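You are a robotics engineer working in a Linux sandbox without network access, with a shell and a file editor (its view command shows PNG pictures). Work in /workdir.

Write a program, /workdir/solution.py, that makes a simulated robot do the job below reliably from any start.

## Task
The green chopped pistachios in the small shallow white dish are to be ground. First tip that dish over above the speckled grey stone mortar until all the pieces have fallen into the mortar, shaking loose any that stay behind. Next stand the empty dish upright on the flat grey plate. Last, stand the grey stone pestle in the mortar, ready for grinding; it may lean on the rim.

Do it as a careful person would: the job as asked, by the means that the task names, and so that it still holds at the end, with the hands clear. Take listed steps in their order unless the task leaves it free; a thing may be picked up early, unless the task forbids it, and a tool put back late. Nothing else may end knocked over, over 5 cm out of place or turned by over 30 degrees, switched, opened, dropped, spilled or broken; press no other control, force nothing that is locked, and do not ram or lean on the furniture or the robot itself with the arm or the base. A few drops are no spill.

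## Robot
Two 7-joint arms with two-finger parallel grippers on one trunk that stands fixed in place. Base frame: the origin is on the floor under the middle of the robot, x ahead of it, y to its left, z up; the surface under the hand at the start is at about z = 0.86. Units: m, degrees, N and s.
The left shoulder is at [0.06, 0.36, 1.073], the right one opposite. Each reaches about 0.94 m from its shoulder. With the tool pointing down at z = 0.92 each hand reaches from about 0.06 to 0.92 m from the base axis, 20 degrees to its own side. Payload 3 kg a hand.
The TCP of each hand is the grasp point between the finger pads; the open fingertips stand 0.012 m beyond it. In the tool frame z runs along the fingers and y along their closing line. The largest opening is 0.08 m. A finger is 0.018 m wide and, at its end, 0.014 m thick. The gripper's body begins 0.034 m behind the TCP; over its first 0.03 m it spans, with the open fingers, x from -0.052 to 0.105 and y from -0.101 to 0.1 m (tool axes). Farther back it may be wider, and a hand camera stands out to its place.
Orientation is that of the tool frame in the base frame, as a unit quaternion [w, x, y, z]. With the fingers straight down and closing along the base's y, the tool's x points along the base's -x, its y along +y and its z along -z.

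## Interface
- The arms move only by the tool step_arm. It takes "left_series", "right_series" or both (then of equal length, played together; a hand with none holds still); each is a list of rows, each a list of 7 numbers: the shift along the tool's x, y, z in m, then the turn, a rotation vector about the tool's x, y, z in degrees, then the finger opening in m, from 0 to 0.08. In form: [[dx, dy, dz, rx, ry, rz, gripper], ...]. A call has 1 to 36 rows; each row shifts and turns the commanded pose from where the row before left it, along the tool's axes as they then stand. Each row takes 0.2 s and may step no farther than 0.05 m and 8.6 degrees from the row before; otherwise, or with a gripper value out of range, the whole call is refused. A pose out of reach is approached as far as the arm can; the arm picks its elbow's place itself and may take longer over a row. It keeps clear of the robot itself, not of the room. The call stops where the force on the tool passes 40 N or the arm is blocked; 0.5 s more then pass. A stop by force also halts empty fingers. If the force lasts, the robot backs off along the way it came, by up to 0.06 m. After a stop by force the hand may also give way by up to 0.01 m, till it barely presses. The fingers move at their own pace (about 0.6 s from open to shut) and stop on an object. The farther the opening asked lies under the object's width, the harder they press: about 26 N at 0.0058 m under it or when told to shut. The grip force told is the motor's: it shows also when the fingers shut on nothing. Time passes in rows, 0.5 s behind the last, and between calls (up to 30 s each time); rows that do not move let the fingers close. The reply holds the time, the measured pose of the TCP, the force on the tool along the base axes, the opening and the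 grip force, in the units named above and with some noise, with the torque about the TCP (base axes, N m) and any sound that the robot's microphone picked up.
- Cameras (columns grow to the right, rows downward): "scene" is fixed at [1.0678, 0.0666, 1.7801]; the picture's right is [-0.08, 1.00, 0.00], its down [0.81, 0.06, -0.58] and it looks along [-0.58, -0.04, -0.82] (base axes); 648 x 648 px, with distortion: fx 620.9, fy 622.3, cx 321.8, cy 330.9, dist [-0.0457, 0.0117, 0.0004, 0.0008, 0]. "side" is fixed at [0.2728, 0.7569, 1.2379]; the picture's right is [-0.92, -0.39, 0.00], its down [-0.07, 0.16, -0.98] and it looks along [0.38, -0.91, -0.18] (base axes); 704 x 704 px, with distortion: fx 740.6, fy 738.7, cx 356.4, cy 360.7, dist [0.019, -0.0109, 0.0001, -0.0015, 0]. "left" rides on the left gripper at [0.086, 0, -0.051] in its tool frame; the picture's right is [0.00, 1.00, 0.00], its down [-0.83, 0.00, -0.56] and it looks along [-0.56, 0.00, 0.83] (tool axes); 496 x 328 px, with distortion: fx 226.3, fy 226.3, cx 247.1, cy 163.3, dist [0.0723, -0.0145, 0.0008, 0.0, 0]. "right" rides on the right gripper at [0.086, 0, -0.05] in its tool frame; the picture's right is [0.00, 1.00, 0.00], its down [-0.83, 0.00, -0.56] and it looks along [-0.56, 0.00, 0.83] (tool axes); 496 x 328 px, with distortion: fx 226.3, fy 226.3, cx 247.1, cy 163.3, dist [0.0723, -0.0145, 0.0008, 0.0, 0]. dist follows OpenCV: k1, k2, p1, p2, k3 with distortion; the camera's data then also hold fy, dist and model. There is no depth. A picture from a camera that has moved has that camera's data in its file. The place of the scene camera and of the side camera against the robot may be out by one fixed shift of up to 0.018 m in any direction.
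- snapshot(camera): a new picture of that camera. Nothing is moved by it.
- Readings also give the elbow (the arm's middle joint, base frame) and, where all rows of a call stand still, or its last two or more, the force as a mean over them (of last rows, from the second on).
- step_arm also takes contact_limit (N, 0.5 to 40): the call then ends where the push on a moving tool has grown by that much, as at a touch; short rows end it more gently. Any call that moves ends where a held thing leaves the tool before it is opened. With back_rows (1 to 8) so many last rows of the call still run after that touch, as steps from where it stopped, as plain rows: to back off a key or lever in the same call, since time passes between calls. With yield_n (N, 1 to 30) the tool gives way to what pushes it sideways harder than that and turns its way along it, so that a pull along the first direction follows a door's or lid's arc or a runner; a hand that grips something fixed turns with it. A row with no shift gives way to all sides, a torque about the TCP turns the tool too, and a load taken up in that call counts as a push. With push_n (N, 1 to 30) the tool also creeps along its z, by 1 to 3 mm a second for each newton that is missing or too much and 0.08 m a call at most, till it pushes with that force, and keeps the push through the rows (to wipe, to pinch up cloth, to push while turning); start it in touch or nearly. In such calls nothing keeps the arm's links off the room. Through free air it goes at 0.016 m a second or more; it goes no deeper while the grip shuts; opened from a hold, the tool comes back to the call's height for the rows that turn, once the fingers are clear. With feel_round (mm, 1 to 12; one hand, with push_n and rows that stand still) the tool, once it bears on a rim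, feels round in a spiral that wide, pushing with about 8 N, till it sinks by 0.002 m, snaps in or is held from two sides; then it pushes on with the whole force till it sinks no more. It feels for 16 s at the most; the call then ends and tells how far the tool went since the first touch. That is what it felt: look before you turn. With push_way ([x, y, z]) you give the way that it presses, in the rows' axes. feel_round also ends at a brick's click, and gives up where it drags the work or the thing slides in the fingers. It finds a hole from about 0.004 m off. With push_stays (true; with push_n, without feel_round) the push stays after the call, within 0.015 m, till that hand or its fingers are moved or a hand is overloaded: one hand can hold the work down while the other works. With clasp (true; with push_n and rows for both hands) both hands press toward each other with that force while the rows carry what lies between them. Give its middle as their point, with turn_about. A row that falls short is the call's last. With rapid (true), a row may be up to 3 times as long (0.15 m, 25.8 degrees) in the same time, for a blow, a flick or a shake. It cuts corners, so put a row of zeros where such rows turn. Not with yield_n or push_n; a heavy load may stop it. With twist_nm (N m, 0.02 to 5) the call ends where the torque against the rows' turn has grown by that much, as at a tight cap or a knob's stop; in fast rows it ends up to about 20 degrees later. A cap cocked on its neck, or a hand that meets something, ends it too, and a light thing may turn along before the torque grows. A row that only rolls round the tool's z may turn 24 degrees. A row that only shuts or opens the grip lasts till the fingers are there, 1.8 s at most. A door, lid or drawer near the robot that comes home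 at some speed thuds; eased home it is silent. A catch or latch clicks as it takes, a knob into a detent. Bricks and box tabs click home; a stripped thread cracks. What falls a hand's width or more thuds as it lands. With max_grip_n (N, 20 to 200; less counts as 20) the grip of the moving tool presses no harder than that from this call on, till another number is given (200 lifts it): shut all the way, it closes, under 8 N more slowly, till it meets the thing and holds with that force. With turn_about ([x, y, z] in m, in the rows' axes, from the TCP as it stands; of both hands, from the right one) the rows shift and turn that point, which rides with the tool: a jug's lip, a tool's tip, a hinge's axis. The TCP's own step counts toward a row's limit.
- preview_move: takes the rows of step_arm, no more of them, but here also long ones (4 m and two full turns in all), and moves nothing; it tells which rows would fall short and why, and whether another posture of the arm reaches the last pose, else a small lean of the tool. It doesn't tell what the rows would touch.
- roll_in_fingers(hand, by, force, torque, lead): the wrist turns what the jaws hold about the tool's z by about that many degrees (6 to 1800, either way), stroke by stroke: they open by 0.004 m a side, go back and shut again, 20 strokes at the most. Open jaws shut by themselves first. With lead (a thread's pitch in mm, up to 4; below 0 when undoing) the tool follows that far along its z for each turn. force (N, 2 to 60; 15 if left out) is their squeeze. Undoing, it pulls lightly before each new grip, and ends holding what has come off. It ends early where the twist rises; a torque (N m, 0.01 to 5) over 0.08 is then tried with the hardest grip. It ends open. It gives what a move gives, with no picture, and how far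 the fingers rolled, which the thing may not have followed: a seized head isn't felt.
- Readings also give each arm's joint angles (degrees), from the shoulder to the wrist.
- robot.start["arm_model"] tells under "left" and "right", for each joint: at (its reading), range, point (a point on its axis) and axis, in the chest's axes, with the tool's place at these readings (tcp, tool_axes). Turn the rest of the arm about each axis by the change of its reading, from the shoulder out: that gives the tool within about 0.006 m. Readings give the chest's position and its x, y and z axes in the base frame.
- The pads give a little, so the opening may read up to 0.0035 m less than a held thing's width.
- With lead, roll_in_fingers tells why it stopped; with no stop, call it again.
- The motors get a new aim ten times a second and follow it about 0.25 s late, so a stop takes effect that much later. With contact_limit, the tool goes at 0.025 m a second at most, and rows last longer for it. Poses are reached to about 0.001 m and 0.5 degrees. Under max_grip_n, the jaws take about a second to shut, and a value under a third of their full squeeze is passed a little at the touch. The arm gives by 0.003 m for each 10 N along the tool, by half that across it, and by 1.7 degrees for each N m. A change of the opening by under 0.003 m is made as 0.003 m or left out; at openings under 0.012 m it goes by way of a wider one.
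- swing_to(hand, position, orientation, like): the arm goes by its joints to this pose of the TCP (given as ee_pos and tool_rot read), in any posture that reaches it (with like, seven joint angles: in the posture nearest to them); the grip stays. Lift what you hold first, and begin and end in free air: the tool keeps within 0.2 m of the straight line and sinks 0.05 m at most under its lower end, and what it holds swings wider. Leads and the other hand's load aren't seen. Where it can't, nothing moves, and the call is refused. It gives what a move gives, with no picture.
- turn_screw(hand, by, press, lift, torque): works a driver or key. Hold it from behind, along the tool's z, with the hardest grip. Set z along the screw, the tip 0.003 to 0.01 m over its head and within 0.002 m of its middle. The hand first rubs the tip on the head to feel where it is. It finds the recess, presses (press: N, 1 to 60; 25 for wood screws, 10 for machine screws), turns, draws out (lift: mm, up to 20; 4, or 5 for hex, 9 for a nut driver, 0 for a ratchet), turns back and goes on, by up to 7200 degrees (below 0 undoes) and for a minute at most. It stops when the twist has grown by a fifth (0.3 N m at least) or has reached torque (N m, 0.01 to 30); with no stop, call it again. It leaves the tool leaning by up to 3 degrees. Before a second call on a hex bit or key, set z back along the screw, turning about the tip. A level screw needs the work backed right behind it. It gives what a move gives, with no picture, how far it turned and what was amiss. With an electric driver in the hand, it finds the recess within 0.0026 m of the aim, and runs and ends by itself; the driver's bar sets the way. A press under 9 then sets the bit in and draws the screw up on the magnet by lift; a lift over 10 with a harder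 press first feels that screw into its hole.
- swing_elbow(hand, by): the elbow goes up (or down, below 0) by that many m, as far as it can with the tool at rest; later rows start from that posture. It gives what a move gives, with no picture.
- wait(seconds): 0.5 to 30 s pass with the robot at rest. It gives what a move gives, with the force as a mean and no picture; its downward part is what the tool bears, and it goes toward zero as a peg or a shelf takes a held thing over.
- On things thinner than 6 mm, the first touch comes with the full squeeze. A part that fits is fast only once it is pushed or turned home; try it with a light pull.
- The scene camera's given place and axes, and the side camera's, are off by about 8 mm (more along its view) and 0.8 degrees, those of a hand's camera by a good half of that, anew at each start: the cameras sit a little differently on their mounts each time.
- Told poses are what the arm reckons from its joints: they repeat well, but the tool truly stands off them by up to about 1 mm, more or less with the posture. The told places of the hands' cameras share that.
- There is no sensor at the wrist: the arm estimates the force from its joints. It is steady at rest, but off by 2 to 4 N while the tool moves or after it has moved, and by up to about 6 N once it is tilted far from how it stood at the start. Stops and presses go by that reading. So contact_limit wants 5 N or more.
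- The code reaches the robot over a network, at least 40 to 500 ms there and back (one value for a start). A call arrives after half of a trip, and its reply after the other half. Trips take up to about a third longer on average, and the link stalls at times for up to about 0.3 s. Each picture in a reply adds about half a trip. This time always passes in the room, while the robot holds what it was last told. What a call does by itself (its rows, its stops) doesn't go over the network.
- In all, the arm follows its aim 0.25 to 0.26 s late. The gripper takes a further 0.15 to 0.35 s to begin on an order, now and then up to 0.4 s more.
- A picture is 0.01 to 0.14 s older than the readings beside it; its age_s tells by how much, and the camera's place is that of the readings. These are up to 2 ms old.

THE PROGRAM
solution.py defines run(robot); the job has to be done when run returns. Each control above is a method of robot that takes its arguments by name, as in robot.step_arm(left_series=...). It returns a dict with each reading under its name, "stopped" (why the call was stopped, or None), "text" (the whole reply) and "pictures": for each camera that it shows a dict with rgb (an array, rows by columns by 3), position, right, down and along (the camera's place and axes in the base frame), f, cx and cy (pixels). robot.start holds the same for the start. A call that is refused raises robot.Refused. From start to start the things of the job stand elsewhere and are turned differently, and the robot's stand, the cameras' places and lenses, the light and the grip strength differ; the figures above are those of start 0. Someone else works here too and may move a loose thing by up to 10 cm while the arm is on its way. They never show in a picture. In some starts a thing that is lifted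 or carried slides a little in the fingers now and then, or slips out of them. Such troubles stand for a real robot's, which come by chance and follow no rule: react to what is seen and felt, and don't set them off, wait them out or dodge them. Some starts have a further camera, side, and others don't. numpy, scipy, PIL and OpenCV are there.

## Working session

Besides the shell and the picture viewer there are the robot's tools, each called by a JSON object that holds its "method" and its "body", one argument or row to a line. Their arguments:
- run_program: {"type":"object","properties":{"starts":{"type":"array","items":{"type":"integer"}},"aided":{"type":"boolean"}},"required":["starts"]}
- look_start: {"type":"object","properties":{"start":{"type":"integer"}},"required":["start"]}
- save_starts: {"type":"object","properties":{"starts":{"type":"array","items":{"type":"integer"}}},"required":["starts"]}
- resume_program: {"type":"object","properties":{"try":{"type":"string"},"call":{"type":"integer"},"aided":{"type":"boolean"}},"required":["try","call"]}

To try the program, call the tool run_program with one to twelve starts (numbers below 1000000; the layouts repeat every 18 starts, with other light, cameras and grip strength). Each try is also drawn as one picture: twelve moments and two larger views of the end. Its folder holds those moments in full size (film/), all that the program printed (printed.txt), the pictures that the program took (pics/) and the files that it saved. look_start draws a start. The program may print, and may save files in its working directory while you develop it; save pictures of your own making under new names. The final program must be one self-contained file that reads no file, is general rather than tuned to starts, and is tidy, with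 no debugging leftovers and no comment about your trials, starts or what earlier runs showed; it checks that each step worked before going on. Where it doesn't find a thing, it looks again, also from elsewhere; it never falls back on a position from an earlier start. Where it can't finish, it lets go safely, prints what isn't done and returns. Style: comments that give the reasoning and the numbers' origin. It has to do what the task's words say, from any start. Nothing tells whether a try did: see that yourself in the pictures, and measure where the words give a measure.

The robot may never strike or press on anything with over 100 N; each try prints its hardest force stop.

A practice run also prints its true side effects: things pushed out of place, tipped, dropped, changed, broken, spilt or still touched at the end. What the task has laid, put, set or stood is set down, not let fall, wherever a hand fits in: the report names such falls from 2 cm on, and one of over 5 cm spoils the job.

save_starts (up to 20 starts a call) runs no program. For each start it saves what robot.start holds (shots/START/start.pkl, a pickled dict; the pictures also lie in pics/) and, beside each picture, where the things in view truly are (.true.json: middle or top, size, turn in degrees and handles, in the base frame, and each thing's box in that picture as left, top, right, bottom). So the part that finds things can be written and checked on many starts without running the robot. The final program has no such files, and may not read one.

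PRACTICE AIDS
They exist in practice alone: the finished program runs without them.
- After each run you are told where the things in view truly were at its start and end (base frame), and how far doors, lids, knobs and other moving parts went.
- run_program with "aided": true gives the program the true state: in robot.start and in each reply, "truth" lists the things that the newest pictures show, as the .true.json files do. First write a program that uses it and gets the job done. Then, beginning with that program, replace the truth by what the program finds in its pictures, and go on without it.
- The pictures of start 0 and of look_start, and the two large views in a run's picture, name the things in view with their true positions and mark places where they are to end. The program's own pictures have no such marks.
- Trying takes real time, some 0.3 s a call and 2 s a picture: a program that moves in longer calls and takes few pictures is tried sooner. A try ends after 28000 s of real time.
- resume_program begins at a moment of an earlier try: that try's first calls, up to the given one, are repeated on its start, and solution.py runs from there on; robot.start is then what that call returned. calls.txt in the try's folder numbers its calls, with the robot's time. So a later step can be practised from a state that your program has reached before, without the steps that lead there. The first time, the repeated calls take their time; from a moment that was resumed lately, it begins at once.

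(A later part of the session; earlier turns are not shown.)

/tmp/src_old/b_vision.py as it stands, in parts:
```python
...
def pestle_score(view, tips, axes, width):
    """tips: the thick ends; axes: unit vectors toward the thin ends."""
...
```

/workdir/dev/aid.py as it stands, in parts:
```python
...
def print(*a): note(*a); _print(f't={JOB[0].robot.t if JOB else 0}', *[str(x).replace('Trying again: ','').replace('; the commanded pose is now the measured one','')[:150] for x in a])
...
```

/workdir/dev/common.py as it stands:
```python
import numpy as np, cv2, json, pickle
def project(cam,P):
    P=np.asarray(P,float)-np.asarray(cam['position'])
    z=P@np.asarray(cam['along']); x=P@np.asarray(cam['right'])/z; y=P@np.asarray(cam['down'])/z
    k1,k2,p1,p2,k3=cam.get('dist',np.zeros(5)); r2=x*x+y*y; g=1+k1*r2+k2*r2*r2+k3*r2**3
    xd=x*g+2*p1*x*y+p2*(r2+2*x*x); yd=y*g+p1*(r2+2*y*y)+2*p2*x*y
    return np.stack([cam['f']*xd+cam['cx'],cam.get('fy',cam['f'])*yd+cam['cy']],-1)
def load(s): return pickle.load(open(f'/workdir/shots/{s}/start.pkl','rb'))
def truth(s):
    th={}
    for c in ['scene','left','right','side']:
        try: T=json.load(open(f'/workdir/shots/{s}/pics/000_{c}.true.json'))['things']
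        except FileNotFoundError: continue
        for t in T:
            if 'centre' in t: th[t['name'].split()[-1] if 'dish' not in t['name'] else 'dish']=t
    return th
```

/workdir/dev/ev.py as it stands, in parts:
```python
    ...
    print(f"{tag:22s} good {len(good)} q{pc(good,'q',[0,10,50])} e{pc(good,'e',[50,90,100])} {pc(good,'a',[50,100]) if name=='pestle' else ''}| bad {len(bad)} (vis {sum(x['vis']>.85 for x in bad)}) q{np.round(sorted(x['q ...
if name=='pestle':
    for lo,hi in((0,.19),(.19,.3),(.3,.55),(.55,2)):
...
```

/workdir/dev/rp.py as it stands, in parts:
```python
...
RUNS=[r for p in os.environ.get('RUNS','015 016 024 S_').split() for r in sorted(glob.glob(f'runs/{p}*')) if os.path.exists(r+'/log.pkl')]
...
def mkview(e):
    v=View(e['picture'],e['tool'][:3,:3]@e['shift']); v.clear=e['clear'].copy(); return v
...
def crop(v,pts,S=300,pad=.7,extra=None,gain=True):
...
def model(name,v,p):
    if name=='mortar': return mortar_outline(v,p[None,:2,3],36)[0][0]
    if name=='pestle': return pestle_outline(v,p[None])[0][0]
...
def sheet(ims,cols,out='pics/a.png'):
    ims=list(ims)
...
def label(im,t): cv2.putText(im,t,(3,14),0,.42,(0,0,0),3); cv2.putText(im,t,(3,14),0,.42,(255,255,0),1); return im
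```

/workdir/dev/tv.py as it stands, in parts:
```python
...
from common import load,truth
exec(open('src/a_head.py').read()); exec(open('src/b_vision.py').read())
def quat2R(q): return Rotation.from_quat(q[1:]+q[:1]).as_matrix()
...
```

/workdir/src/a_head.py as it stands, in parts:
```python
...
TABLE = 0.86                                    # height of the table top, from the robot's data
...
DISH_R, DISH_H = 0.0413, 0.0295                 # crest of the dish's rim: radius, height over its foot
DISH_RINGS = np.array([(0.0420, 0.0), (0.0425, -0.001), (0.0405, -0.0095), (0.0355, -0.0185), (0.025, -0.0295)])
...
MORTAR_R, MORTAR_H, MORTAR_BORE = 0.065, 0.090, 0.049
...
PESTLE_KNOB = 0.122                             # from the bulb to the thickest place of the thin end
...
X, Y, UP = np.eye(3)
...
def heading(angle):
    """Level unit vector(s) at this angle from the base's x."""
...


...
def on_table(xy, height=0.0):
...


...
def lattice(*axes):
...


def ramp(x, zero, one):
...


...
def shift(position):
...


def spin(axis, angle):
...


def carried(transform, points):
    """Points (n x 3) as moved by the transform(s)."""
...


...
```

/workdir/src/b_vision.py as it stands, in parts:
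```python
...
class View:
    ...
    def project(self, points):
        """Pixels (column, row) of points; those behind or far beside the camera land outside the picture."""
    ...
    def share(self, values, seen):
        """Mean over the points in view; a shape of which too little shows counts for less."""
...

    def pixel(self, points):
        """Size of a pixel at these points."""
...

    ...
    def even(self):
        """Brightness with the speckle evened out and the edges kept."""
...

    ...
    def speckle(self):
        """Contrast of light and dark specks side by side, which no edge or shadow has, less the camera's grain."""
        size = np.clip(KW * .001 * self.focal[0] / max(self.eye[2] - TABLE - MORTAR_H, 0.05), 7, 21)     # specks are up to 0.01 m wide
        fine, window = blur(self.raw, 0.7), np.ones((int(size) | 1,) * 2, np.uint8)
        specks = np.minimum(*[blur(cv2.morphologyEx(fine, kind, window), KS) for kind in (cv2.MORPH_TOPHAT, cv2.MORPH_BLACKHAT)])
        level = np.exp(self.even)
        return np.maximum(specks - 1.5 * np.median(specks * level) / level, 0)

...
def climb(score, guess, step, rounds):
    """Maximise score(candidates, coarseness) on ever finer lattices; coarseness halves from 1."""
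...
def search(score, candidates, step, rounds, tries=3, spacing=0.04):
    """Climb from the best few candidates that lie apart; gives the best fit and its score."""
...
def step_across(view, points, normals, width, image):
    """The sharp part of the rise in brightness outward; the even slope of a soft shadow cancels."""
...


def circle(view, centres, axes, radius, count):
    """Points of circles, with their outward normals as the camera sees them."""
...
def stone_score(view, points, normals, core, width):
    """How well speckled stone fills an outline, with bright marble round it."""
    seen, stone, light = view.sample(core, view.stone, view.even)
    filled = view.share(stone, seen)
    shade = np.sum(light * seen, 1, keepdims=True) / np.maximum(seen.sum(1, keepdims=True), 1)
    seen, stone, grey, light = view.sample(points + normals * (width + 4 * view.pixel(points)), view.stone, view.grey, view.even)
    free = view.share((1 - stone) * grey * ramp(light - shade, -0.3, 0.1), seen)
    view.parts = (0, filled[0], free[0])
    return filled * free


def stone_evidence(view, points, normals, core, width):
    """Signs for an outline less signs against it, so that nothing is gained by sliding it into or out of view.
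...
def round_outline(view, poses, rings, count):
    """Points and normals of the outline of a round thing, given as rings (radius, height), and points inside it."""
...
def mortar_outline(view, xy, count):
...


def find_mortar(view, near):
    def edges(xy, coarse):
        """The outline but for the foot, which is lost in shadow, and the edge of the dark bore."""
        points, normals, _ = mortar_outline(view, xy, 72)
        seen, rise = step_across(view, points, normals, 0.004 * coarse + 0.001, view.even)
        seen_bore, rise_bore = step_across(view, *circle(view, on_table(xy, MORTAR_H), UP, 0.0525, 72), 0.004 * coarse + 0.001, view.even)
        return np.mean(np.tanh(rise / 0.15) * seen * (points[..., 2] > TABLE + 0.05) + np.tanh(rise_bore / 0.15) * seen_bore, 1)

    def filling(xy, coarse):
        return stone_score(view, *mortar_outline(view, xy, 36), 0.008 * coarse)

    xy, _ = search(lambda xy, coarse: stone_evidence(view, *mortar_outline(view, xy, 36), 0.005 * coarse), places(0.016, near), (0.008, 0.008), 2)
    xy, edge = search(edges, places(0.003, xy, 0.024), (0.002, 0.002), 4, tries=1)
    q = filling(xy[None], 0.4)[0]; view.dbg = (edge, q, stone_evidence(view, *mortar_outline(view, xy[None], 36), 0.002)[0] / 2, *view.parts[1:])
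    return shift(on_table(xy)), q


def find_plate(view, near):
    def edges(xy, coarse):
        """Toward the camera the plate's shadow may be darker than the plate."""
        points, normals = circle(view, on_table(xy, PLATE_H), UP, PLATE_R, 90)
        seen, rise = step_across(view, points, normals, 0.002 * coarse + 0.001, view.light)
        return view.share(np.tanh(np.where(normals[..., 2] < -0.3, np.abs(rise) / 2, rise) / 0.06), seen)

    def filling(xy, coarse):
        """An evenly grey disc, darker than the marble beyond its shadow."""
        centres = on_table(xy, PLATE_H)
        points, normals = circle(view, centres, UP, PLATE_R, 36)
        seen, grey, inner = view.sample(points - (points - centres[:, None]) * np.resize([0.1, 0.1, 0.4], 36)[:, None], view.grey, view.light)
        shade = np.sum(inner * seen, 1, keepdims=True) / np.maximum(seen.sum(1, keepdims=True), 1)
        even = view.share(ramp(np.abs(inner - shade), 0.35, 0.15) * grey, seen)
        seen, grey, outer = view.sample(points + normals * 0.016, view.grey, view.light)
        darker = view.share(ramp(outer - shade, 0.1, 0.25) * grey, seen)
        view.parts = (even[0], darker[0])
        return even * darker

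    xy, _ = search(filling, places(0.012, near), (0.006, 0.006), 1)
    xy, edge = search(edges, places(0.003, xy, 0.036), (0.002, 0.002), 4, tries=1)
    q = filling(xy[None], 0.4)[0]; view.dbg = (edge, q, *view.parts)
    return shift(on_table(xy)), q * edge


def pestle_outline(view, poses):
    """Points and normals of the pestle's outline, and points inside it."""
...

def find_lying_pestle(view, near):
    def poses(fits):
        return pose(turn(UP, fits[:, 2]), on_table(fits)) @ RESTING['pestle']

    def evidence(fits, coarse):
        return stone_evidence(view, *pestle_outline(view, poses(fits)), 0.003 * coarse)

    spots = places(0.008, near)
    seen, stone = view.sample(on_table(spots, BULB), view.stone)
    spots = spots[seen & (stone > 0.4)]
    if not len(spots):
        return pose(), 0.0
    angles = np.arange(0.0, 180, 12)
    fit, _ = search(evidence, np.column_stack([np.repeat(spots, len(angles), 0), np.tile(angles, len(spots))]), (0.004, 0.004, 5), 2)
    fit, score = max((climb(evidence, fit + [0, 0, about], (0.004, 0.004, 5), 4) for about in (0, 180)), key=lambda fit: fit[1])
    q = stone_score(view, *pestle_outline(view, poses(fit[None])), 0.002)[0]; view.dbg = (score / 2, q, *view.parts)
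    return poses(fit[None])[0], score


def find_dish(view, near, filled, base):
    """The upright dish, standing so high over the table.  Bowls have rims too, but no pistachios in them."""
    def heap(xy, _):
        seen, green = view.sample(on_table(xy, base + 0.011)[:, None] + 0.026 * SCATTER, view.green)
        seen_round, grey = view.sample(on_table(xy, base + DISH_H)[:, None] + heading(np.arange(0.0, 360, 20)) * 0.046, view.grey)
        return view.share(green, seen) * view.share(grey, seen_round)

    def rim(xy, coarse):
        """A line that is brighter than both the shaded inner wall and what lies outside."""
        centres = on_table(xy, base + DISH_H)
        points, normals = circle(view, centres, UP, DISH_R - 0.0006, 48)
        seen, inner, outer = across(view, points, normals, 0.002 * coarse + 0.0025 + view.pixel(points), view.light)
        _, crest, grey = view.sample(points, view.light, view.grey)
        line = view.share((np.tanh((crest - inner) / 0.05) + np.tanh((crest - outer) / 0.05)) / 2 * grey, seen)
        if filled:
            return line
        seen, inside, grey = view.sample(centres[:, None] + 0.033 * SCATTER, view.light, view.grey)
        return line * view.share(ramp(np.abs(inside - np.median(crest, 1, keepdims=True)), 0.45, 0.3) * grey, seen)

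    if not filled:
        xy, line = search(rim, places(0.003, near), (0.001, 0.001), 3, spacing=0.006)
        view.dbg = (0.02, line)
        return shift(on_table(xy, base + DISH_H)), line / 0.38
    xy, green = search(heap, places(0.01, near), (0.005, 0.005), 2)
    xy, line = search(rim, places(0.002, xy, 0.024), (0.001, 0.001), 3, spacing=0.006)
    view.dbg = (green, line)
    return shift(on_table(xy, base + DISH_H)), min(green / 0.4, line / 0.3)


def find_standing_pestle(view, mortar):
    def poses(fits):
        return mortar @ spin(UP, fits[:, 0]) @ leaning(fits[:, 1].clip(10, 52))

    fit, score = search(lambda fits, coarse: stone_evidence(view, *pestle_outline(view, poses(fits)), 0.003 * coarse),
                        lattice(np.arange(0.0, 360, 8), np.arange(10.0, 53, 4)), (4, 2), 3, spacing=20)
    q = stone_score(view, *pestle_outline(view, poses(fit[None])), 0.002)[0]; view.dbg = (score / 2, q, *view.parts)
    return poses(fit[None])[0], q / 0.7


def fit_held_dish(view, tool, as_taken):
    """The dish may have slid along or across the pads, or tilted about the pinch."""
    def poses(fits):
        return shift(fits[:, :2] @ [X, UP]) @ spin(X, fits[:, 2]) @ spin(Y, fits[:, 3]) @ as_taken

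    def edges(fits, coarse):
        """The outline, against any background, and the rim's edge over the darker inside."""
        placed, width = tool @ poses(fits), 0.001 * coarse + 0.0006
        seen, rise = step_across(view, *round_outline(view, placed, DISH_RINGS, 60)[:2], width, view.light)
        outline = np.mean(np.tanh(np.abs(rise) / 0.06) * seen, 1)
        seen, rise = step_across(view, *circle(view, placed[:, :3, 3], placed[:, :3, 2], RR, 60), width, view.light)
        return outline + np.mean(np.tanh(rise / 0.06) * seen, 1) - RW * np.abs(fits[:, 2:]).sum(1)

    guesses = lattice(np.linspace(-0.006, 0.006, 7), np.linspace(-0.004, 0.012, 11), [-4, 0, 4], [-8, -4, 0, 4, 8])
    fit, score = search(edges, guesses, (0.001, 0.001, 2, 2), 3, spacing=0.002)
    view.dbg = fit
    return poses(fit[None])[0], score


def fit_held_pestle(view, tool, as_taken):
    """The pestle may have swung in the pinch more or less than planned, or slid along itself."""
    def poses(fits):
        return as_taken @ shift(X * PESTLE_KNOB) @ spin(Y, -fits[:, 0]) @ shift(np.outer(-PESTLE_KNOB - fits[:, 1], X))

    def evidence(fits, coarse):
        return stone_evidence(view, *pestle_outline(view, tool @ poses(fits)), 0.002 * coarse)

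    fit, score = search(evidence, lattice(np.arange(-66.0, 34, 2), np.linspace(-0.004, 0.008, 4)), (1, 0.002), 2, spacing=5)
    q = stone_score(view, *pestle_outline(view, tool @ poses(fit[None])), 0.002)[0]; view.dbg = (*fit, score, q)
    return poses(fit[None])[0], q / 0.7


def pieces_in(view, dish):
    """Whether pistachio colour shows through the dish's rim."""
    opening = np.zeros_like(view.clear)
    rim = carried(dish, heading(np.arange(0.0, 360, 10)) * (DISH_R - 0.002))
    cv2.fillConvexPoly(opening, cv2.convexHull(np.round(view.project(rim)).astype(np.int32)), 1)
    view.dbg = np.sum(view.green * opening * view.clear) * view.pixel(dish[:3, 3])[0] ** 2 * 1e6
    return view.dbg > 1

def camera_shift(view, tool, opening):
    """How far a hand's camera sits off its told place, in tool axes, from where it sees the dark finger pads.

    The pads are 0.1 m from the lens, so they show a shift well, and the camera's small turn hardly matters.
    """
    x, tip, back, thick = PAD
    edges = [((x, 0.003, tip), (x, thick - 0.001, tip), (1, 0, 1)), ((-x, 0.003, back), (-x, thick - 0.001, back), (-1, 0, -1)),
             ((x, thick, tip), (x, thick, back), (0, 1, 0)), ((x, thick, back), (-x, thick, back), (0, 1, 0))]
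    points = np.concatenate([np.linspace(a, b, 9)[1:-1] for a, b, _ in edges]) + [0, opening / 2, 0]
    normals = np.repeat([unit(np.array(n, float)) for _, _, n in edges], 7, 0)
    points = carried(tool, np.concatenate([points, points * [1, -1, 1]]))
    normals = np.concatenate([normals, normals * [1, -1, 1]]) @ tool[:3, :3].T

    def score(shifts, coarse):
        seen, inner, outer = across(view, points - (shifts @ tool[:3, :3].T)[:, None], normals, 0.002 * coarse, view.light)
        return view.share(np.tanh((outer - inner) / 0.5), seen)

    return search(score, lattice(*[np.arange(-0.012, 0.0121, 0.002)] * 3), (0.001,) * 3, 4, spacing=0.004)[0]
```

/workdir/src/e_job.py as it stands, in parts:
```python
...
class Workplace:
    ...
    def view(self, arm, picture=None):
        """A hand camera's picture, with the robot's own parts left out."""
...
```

```bash
cd /workdir && export OMP_NUM_THREADS=1 && cp -r src /tmp/src_bak_1015 && python3 - <<'E'
import re
s=open('src/b_vision.py').read()
s=re.sub(r"import os; KW=.*\n","",s)
s=s.replace("np.clip(KW * .001 * self.focal[0] / max(self.eye[2] - TABLE - MORTAR_H, 0.05), 7, 21)     # specks are up to 0.01 m wide","np.clip(0.009 * self.focal[0] / max(self.eye[2] - TABLE - MORTAR_H, 0.05), 7, 21)      # specks are up to 0.009 m wide")
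s=s.replace("window), KS)","window), 1.5)")
s=s.replace("    view.parts = (0, filled[0], free[0])\n","")
s=s.replace("""    q = filling(xy[None], 0.4)[0]; view.dbg = (edge, q, stone_evidence(view, *mortar_outline(view, xy[None], 36), 0.002)[0] / 2, *view.parts[1:])
    return shift(on_table(xy)), q
""","""    return shift(on_table(xy)), min(stone_score(view, *mortar_outline(view, xy[None], 36), 0.003)[0] / 0.35, edge / 0.15)
""")
s=s.replace("""    def filling(xy, coarse):
        return stone_score(view, *mortar_outline(view, xy, 36), 0.008 * coarse)

""","")
s=s.replace("""        darker = view.share(ramp(outer - shade, 0.1, 0.25) * grey, seen)
        view.parts = (even[0], darker[0])
        return even * darker
""","""        return even * view.share(ramp(outer - shade, 0.1, 0.25) * grey, seen)
""")
s=s.replace("""    q = filling(xy[None], 0.4)[0]; view.dbg = (edge, q, *view.parts)
    return shift(on_table(xy)), q * edge
""","""    return shift(on_table(xy)), filling(xy[None], 0.4)[0] * edge / 0.36
""")
s=s.replace("""    fit, score = max((climb(evidence, fit + [0, 0, about], (0.004, 0.004, 5), 4) for about in (0, 180)), key=lambda fit: fit[1])
    q = stone_score(view, *pestle_outline(view, poses(fit[None])), 0.002)[0]; view.dbg = (score / 2, q, *view.parts)
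    return poses(fit[None])[0], score
""","""    fit, _ = max((climb(evidence, fit + [0, 0, about], (0.004, 0.004, 5), 4) for about in (0, 180)), key=lambda fit: fit[1])
    return poses(fit[None])[0], pestle_score(view, poses(fit[None]))
""")
s=s.replace("""def find_lying_pestle(view, near):""","""def pestle_score(view, poses):
    return stone_score(view, *pestle_outline(view, poses), 0.002)[0] / 0.7


def find_lying_pestle(view, near):""")
s=s.replace("        view.dbg = (0.02, line)\n","").replace("    view.dbg = (green, line)\n","")
s=s.replace("""    fit, score = search(lambda fits, coarse: stone_evidence(view, *pestle_outline(view, poses(fits)), 0.003 * coarse),
                        lattice(np.arange(0.0, 360, 8), np.arange(10.0, 53, 4)), (4, 2), 3, spacing=20)
    q = stone_score(view, *pestle_outline(view, poses(fit[None])), 0.002)[0]; view.dbg = (score / 2, q, *view.parts)
    return poses(fit[None])[0], q / 0.7
""","""    fit, _ = search(lambda fits, coarse: stone_evidence(view, *pestle_outline(view, poses(fits)), 0.003 * coarse),
                    lattice(np.arange(0.0, 360, 8), np.arange(10.0, 53, 4)), (4, 2), 3, spacing=20)
    return poses(fit[None])[0], pestle_score(view, poses(fit[None]))
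""")
a=s.index("def fit_held_dish"); b=s.index("def camera_shift")
s=s[:a]+'''def fit_held_dish(view, tool, as_taken):
    """The dish's pose in the tool frame: it may have slid along or across the pads, or tilted about the pinch."""
    def poses(fits):
        return shift(fits[:, :2] @ [X, UP]) @ spin(Y, fits[:, 2]) @ as_taken

    def edges(fits, coarse):
        """The outline, against any background, and the rim's edge over the darker inside."""
        placed, width = tool @ poses(fits), 0.001 * coarse + 0.0006
        seen, rise = step_across(view, *round_outline(view, placed, DISH_RINGS, 60)[:2], width, view.light)
        outline = np.mean(np.tanh(np.abs(rise) / 0.1) * seen, 1)
        seen, rise = step_across(view, *circle(view, placed[:, :3, 3], placed[:, :3, 2], DISH_R - 0.002, 60), width, view.light)
        return outline + np.mean(np.tanh(rise / 0.1) * seen, 1) - 0.015 * np.abs(fits[:, 2])

    guesses = lattice(np.linspace(-0.008, 0.008, 9), np.linspace(-0.004, 0.012, 11), [-6, 0, 6])
    return poses(search(edges, guesses, (0.001, 0.001, 2), 3, spacing=0.002)[0][None])[0]


def fit_held_pestle(view, tool, as_taken):
    """The pestle's pose in the tool frame: it may have swung more or less than planned, or slid along itself."""
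    def poses(fits):
        return as_taken @ shift(X * PESTLE_KNOB) @ spin(Y, -fits[:, 0]) @ shift(np.outer(-PESTLE_KNOB - fits[:, 1], X))

    def evidence(fits, coarse):
        return stone_evidence(view, *pestle_outline(view, tool @ poses(fits)), 0.002 * coarse)

    fit, _ = search(evidence, lattice(np.arange(-66.0, 34, 2), np.linspace(-0.004, 0.008, 4)), (1, 0.002), 2, spacing=5)
    return poses(fit[None])[0], pestle_score(view, tool @ poses(fit[None]))


def green_area(view, dish):
    """How much pistachio colour shows through the dish's rim, in square mm."""
    opening = np.zeros_like(view.clear)
    rim = carried(dish, heading(np.arange(0.0, 360, 10)) * (DISH_R - 0.002))
    cv2.fillConvexPoly(opening, cv2.convexHull(np.round(view.project(rim)).astype(np.int32)), 1)
    return np.sum(view.green * opening * view.clear) * (1000 * view.pixel(dish[:3, 3])[0]) ** 2


'''+s[b:]
open('src/b_vision.py','w').write(s)
E
grep -n "dbg\|parts" src/b_vision.py; for n in mortar plate; do NEG=1 python3 dev/ev.py $n; done; grep -h "lean" runs/024*/printed.txt
```

```text
74:        return np.log(self.rgb.mean(2) + 20)       # the offset keeps the grain of dark parts small
87:        """log(green/red) and log(green/blue), against the picture's bright, pale parts (marble, robot)."""
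NEG                    good 0 q e | bad 336 (vis 0) q[0.96 0.96 1.03] cpu 0.4
own<pour               good 50 q[0.19 0.34 1.39] e[ 2.   5.7 13.3] | bad 4 (vis 0) q[0.56 0.58 0.72] cpu 0.2
own<sp                 good 21 q[0.35 0.54 1.46] e[1.3 5.2 6.6] | bad 7 (vis 0) q[0.05 0.05 0.11] cpu 0.2
pour                   good 42 q[1.67 2.15 2.51] e[3.9 6.6 8.4] | bad 12 (vis 0) q[0.78 0.88 1.03] cpu 0.2
shot                   good 114 q[0.93 1.73 2.34] e[3.2 5.4 7.8] | bad 2 (vis 0) q[0.04 0.6 ] cpu 0.4
sp                     good 47 q[0.   1.07 2.41] e[ 3.4  7.8 13.7] | bad 1 (vis 0) q[0.] cpu 0.2
survey                 good 35 q[1.86 2.05 2.4 ] e[3.1 4.9 7.4] | bad 1 (vis 0) q[0.6] cpu 0.5
NEG                    good 0 q e | bad 294 (vis 0) q[0.82 0.85 0.86] cpu 0.2
locate                 good 60 q[0.23 1.11 1.86] e[ 3.2  7.4 12.7] | bad 10 (vis 0) q[0.13 0.23 0.45] cpu 0.1
own<sd                 good 35 q[0.37 0.46 1.17] e[2.3 3.9 4.6] | bad 1 (vis 0) q[0.] cpu 0.1
sd                     good 36 q[0.81 1.01 1.62] e[4.4 7.4 9.3] | bad 0 (vis 0) q[] cpu 0.1
shot                   good 62 q[0.34 0.77 1.67] e[ 4.3  7.5 14.5] | bad 54 (vis 0) q[0.82 0.85 0.86] cpu 0.2
survey                 good 22 q[0.42 0.75 1.65] e[ 4.   7.4 14.5] | bad 14 (vis 0) q[0.69 0.72 0.82] cpu 0.2
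pestle lean 44 radial 21
pestle lean 44 radial 21
pestle lean 24 radial 37
pestle lean 22 radial 36
pestle lean 15 radial 35
pestle lean 19 radial 36
pestle lean 15 radial 36
pestle lean 15 radial 36
```

```bash
cd /workdir && export OMP_NUM_THREADS=1 && cat > dev/pg.py <<'E'
exec(open('dev/rp.py').read())
R=[]
for r in RUNS:
    L=pickle.load(open(r+'/log.pkl','rb')); o=[]
    for i,e in enumerate(L):
        for c in e['calls']:
            if c[0]=='pieces':
                v=mkview(e); p=c[2]
                if c[3]['held']: p=e['tool']@fit_held_dish(v,e['tool'],c[3]['as_taken'])
                a=green_area(v,p); o.append(f"#{i}:{a:.2f}"); R.append((a,label(crop(v,model('dish',v,p),S=300,pad=.6),f"{r[5:]}#{i} {a:.2f}")))
    if o: print(r[5:],*o)
R.sort(key=lambda x:-x[0]); sheet([x[1] for x in R[:12]],6)
E
RUNS="015 016 024" python3 dev/pg.py; PUT=1 python3 dev/ev.py pestle
```

```text
015_start0 #9:0.00 #16:0.00
015_start10 #9:0.00 #16:0.00
015_start11 #9:0.00 #16:0.00
015_start16 #9:0.00 #16:0.00
015_start3 #16:0.00 #23:0.00
015_start6 #9:0.00 #16:0.00
016_start2 #9:0.00 #16:0.00
016_start4 #9:0.00 #16:0.00
016_start5 #9:0.00 #16:0.00
016_start8 #9:0.00 #16:0.00
024_start1 #9:0.00 #16:0.00
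024_start12 #9:0.00 #16:0.00
024_start13 #9:0.00 #16:0.00
024_start14 #9:0.00 #16:0.00
024_start15 #9:0.00 #16:0.00
024_start17 #16:0.00 #23:0.00
024_start7 #9:0.00 #16:0.00
024_start9 #9:0.00 #16:0.00
locate                 good 1 q[1.07 1.07 1.07] e[4.9 4.9 4.9] [1.6 1.6]| bad 1 (vis 1) q[0.37] cpu 0.3
locate<sp              good 13 q[1.01 1.09 1.39] e[3.6 7.5 9.9] [ 1.5 18. ]| bad 21 (vis 20) q[1.4  1.41 1.43] cpu 0.3Traceback (most recent call last):
  File "/workdir/dev/ev.py", line 25, in <module>
    A=[x for x in R if lo<x['dist']<hi and x['e']<30 and abs(x['a'])<30 and x['vis']>.7 and x['tag'][:3]!='NEG']; print(lo,hi,len(A),'along',np.round(np.percentile([x['al'] for x in A],[0,10,50,90,100]),1),'across',np.round(np.percentile([x['ac'] for x in A],[0,10,50,90,100]),1))
                                                                                                                                                      ~~~~~~~~~~~~~^^^^^^^^^^^^^^^^^^^^^^^^^^^^^^^^^^^^^^^
    return _quantile_unchecked(
        a, q, axis, out, overwrite_input, method, keepdims, weights)
    return _ureduce(a,
                    func=_quantile_ureduce_func,
    ...<5 lines>...
                    overwrite_input=overwrite_input,
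                    method=method)
    r = func(a, **kwargs)
    result = _quantile(arr,
                       quantiles=q,
    ...<2 lines>...
                       out=out,
                       weights=wgt)
    slices_having_nans = np.isnan(arr[-1, ...])
                                  ~~~^^^^^^^^^
IndexError: index -1 is out of bounds for axis 0 with size 0
```

```bash
cd /workdir && export OMP_NUM_THREADS=1 && sed -i "s/^if name=='pestle':$/if name=='pestle' and not os.environ.get('PUT'):/" dev/ev.py && NEG=1 python3 dev/ev.py mortar "q>.72 and e>10" | tail -1; cp pics/a.png pics/b.png; RUNS="015 016 024" PUT=1 python3 dev/ev.py pestle "True"
```

```text
16 shown
locate                 good 1 q[1.07 1.07 1.07] e[4.9 4.9 4.9] [1.6 1.6]| bad 1 (vis 1) q[0.37] cpu 0.2
locate<sp              good 13 q[1.01 1.09 1.39] e[3.6 7.5 9.9] [ 1.5 18. ]| bad 21 (vis 20) q[1.4  1.41 1.43] cpu 0.3
36 shown
```

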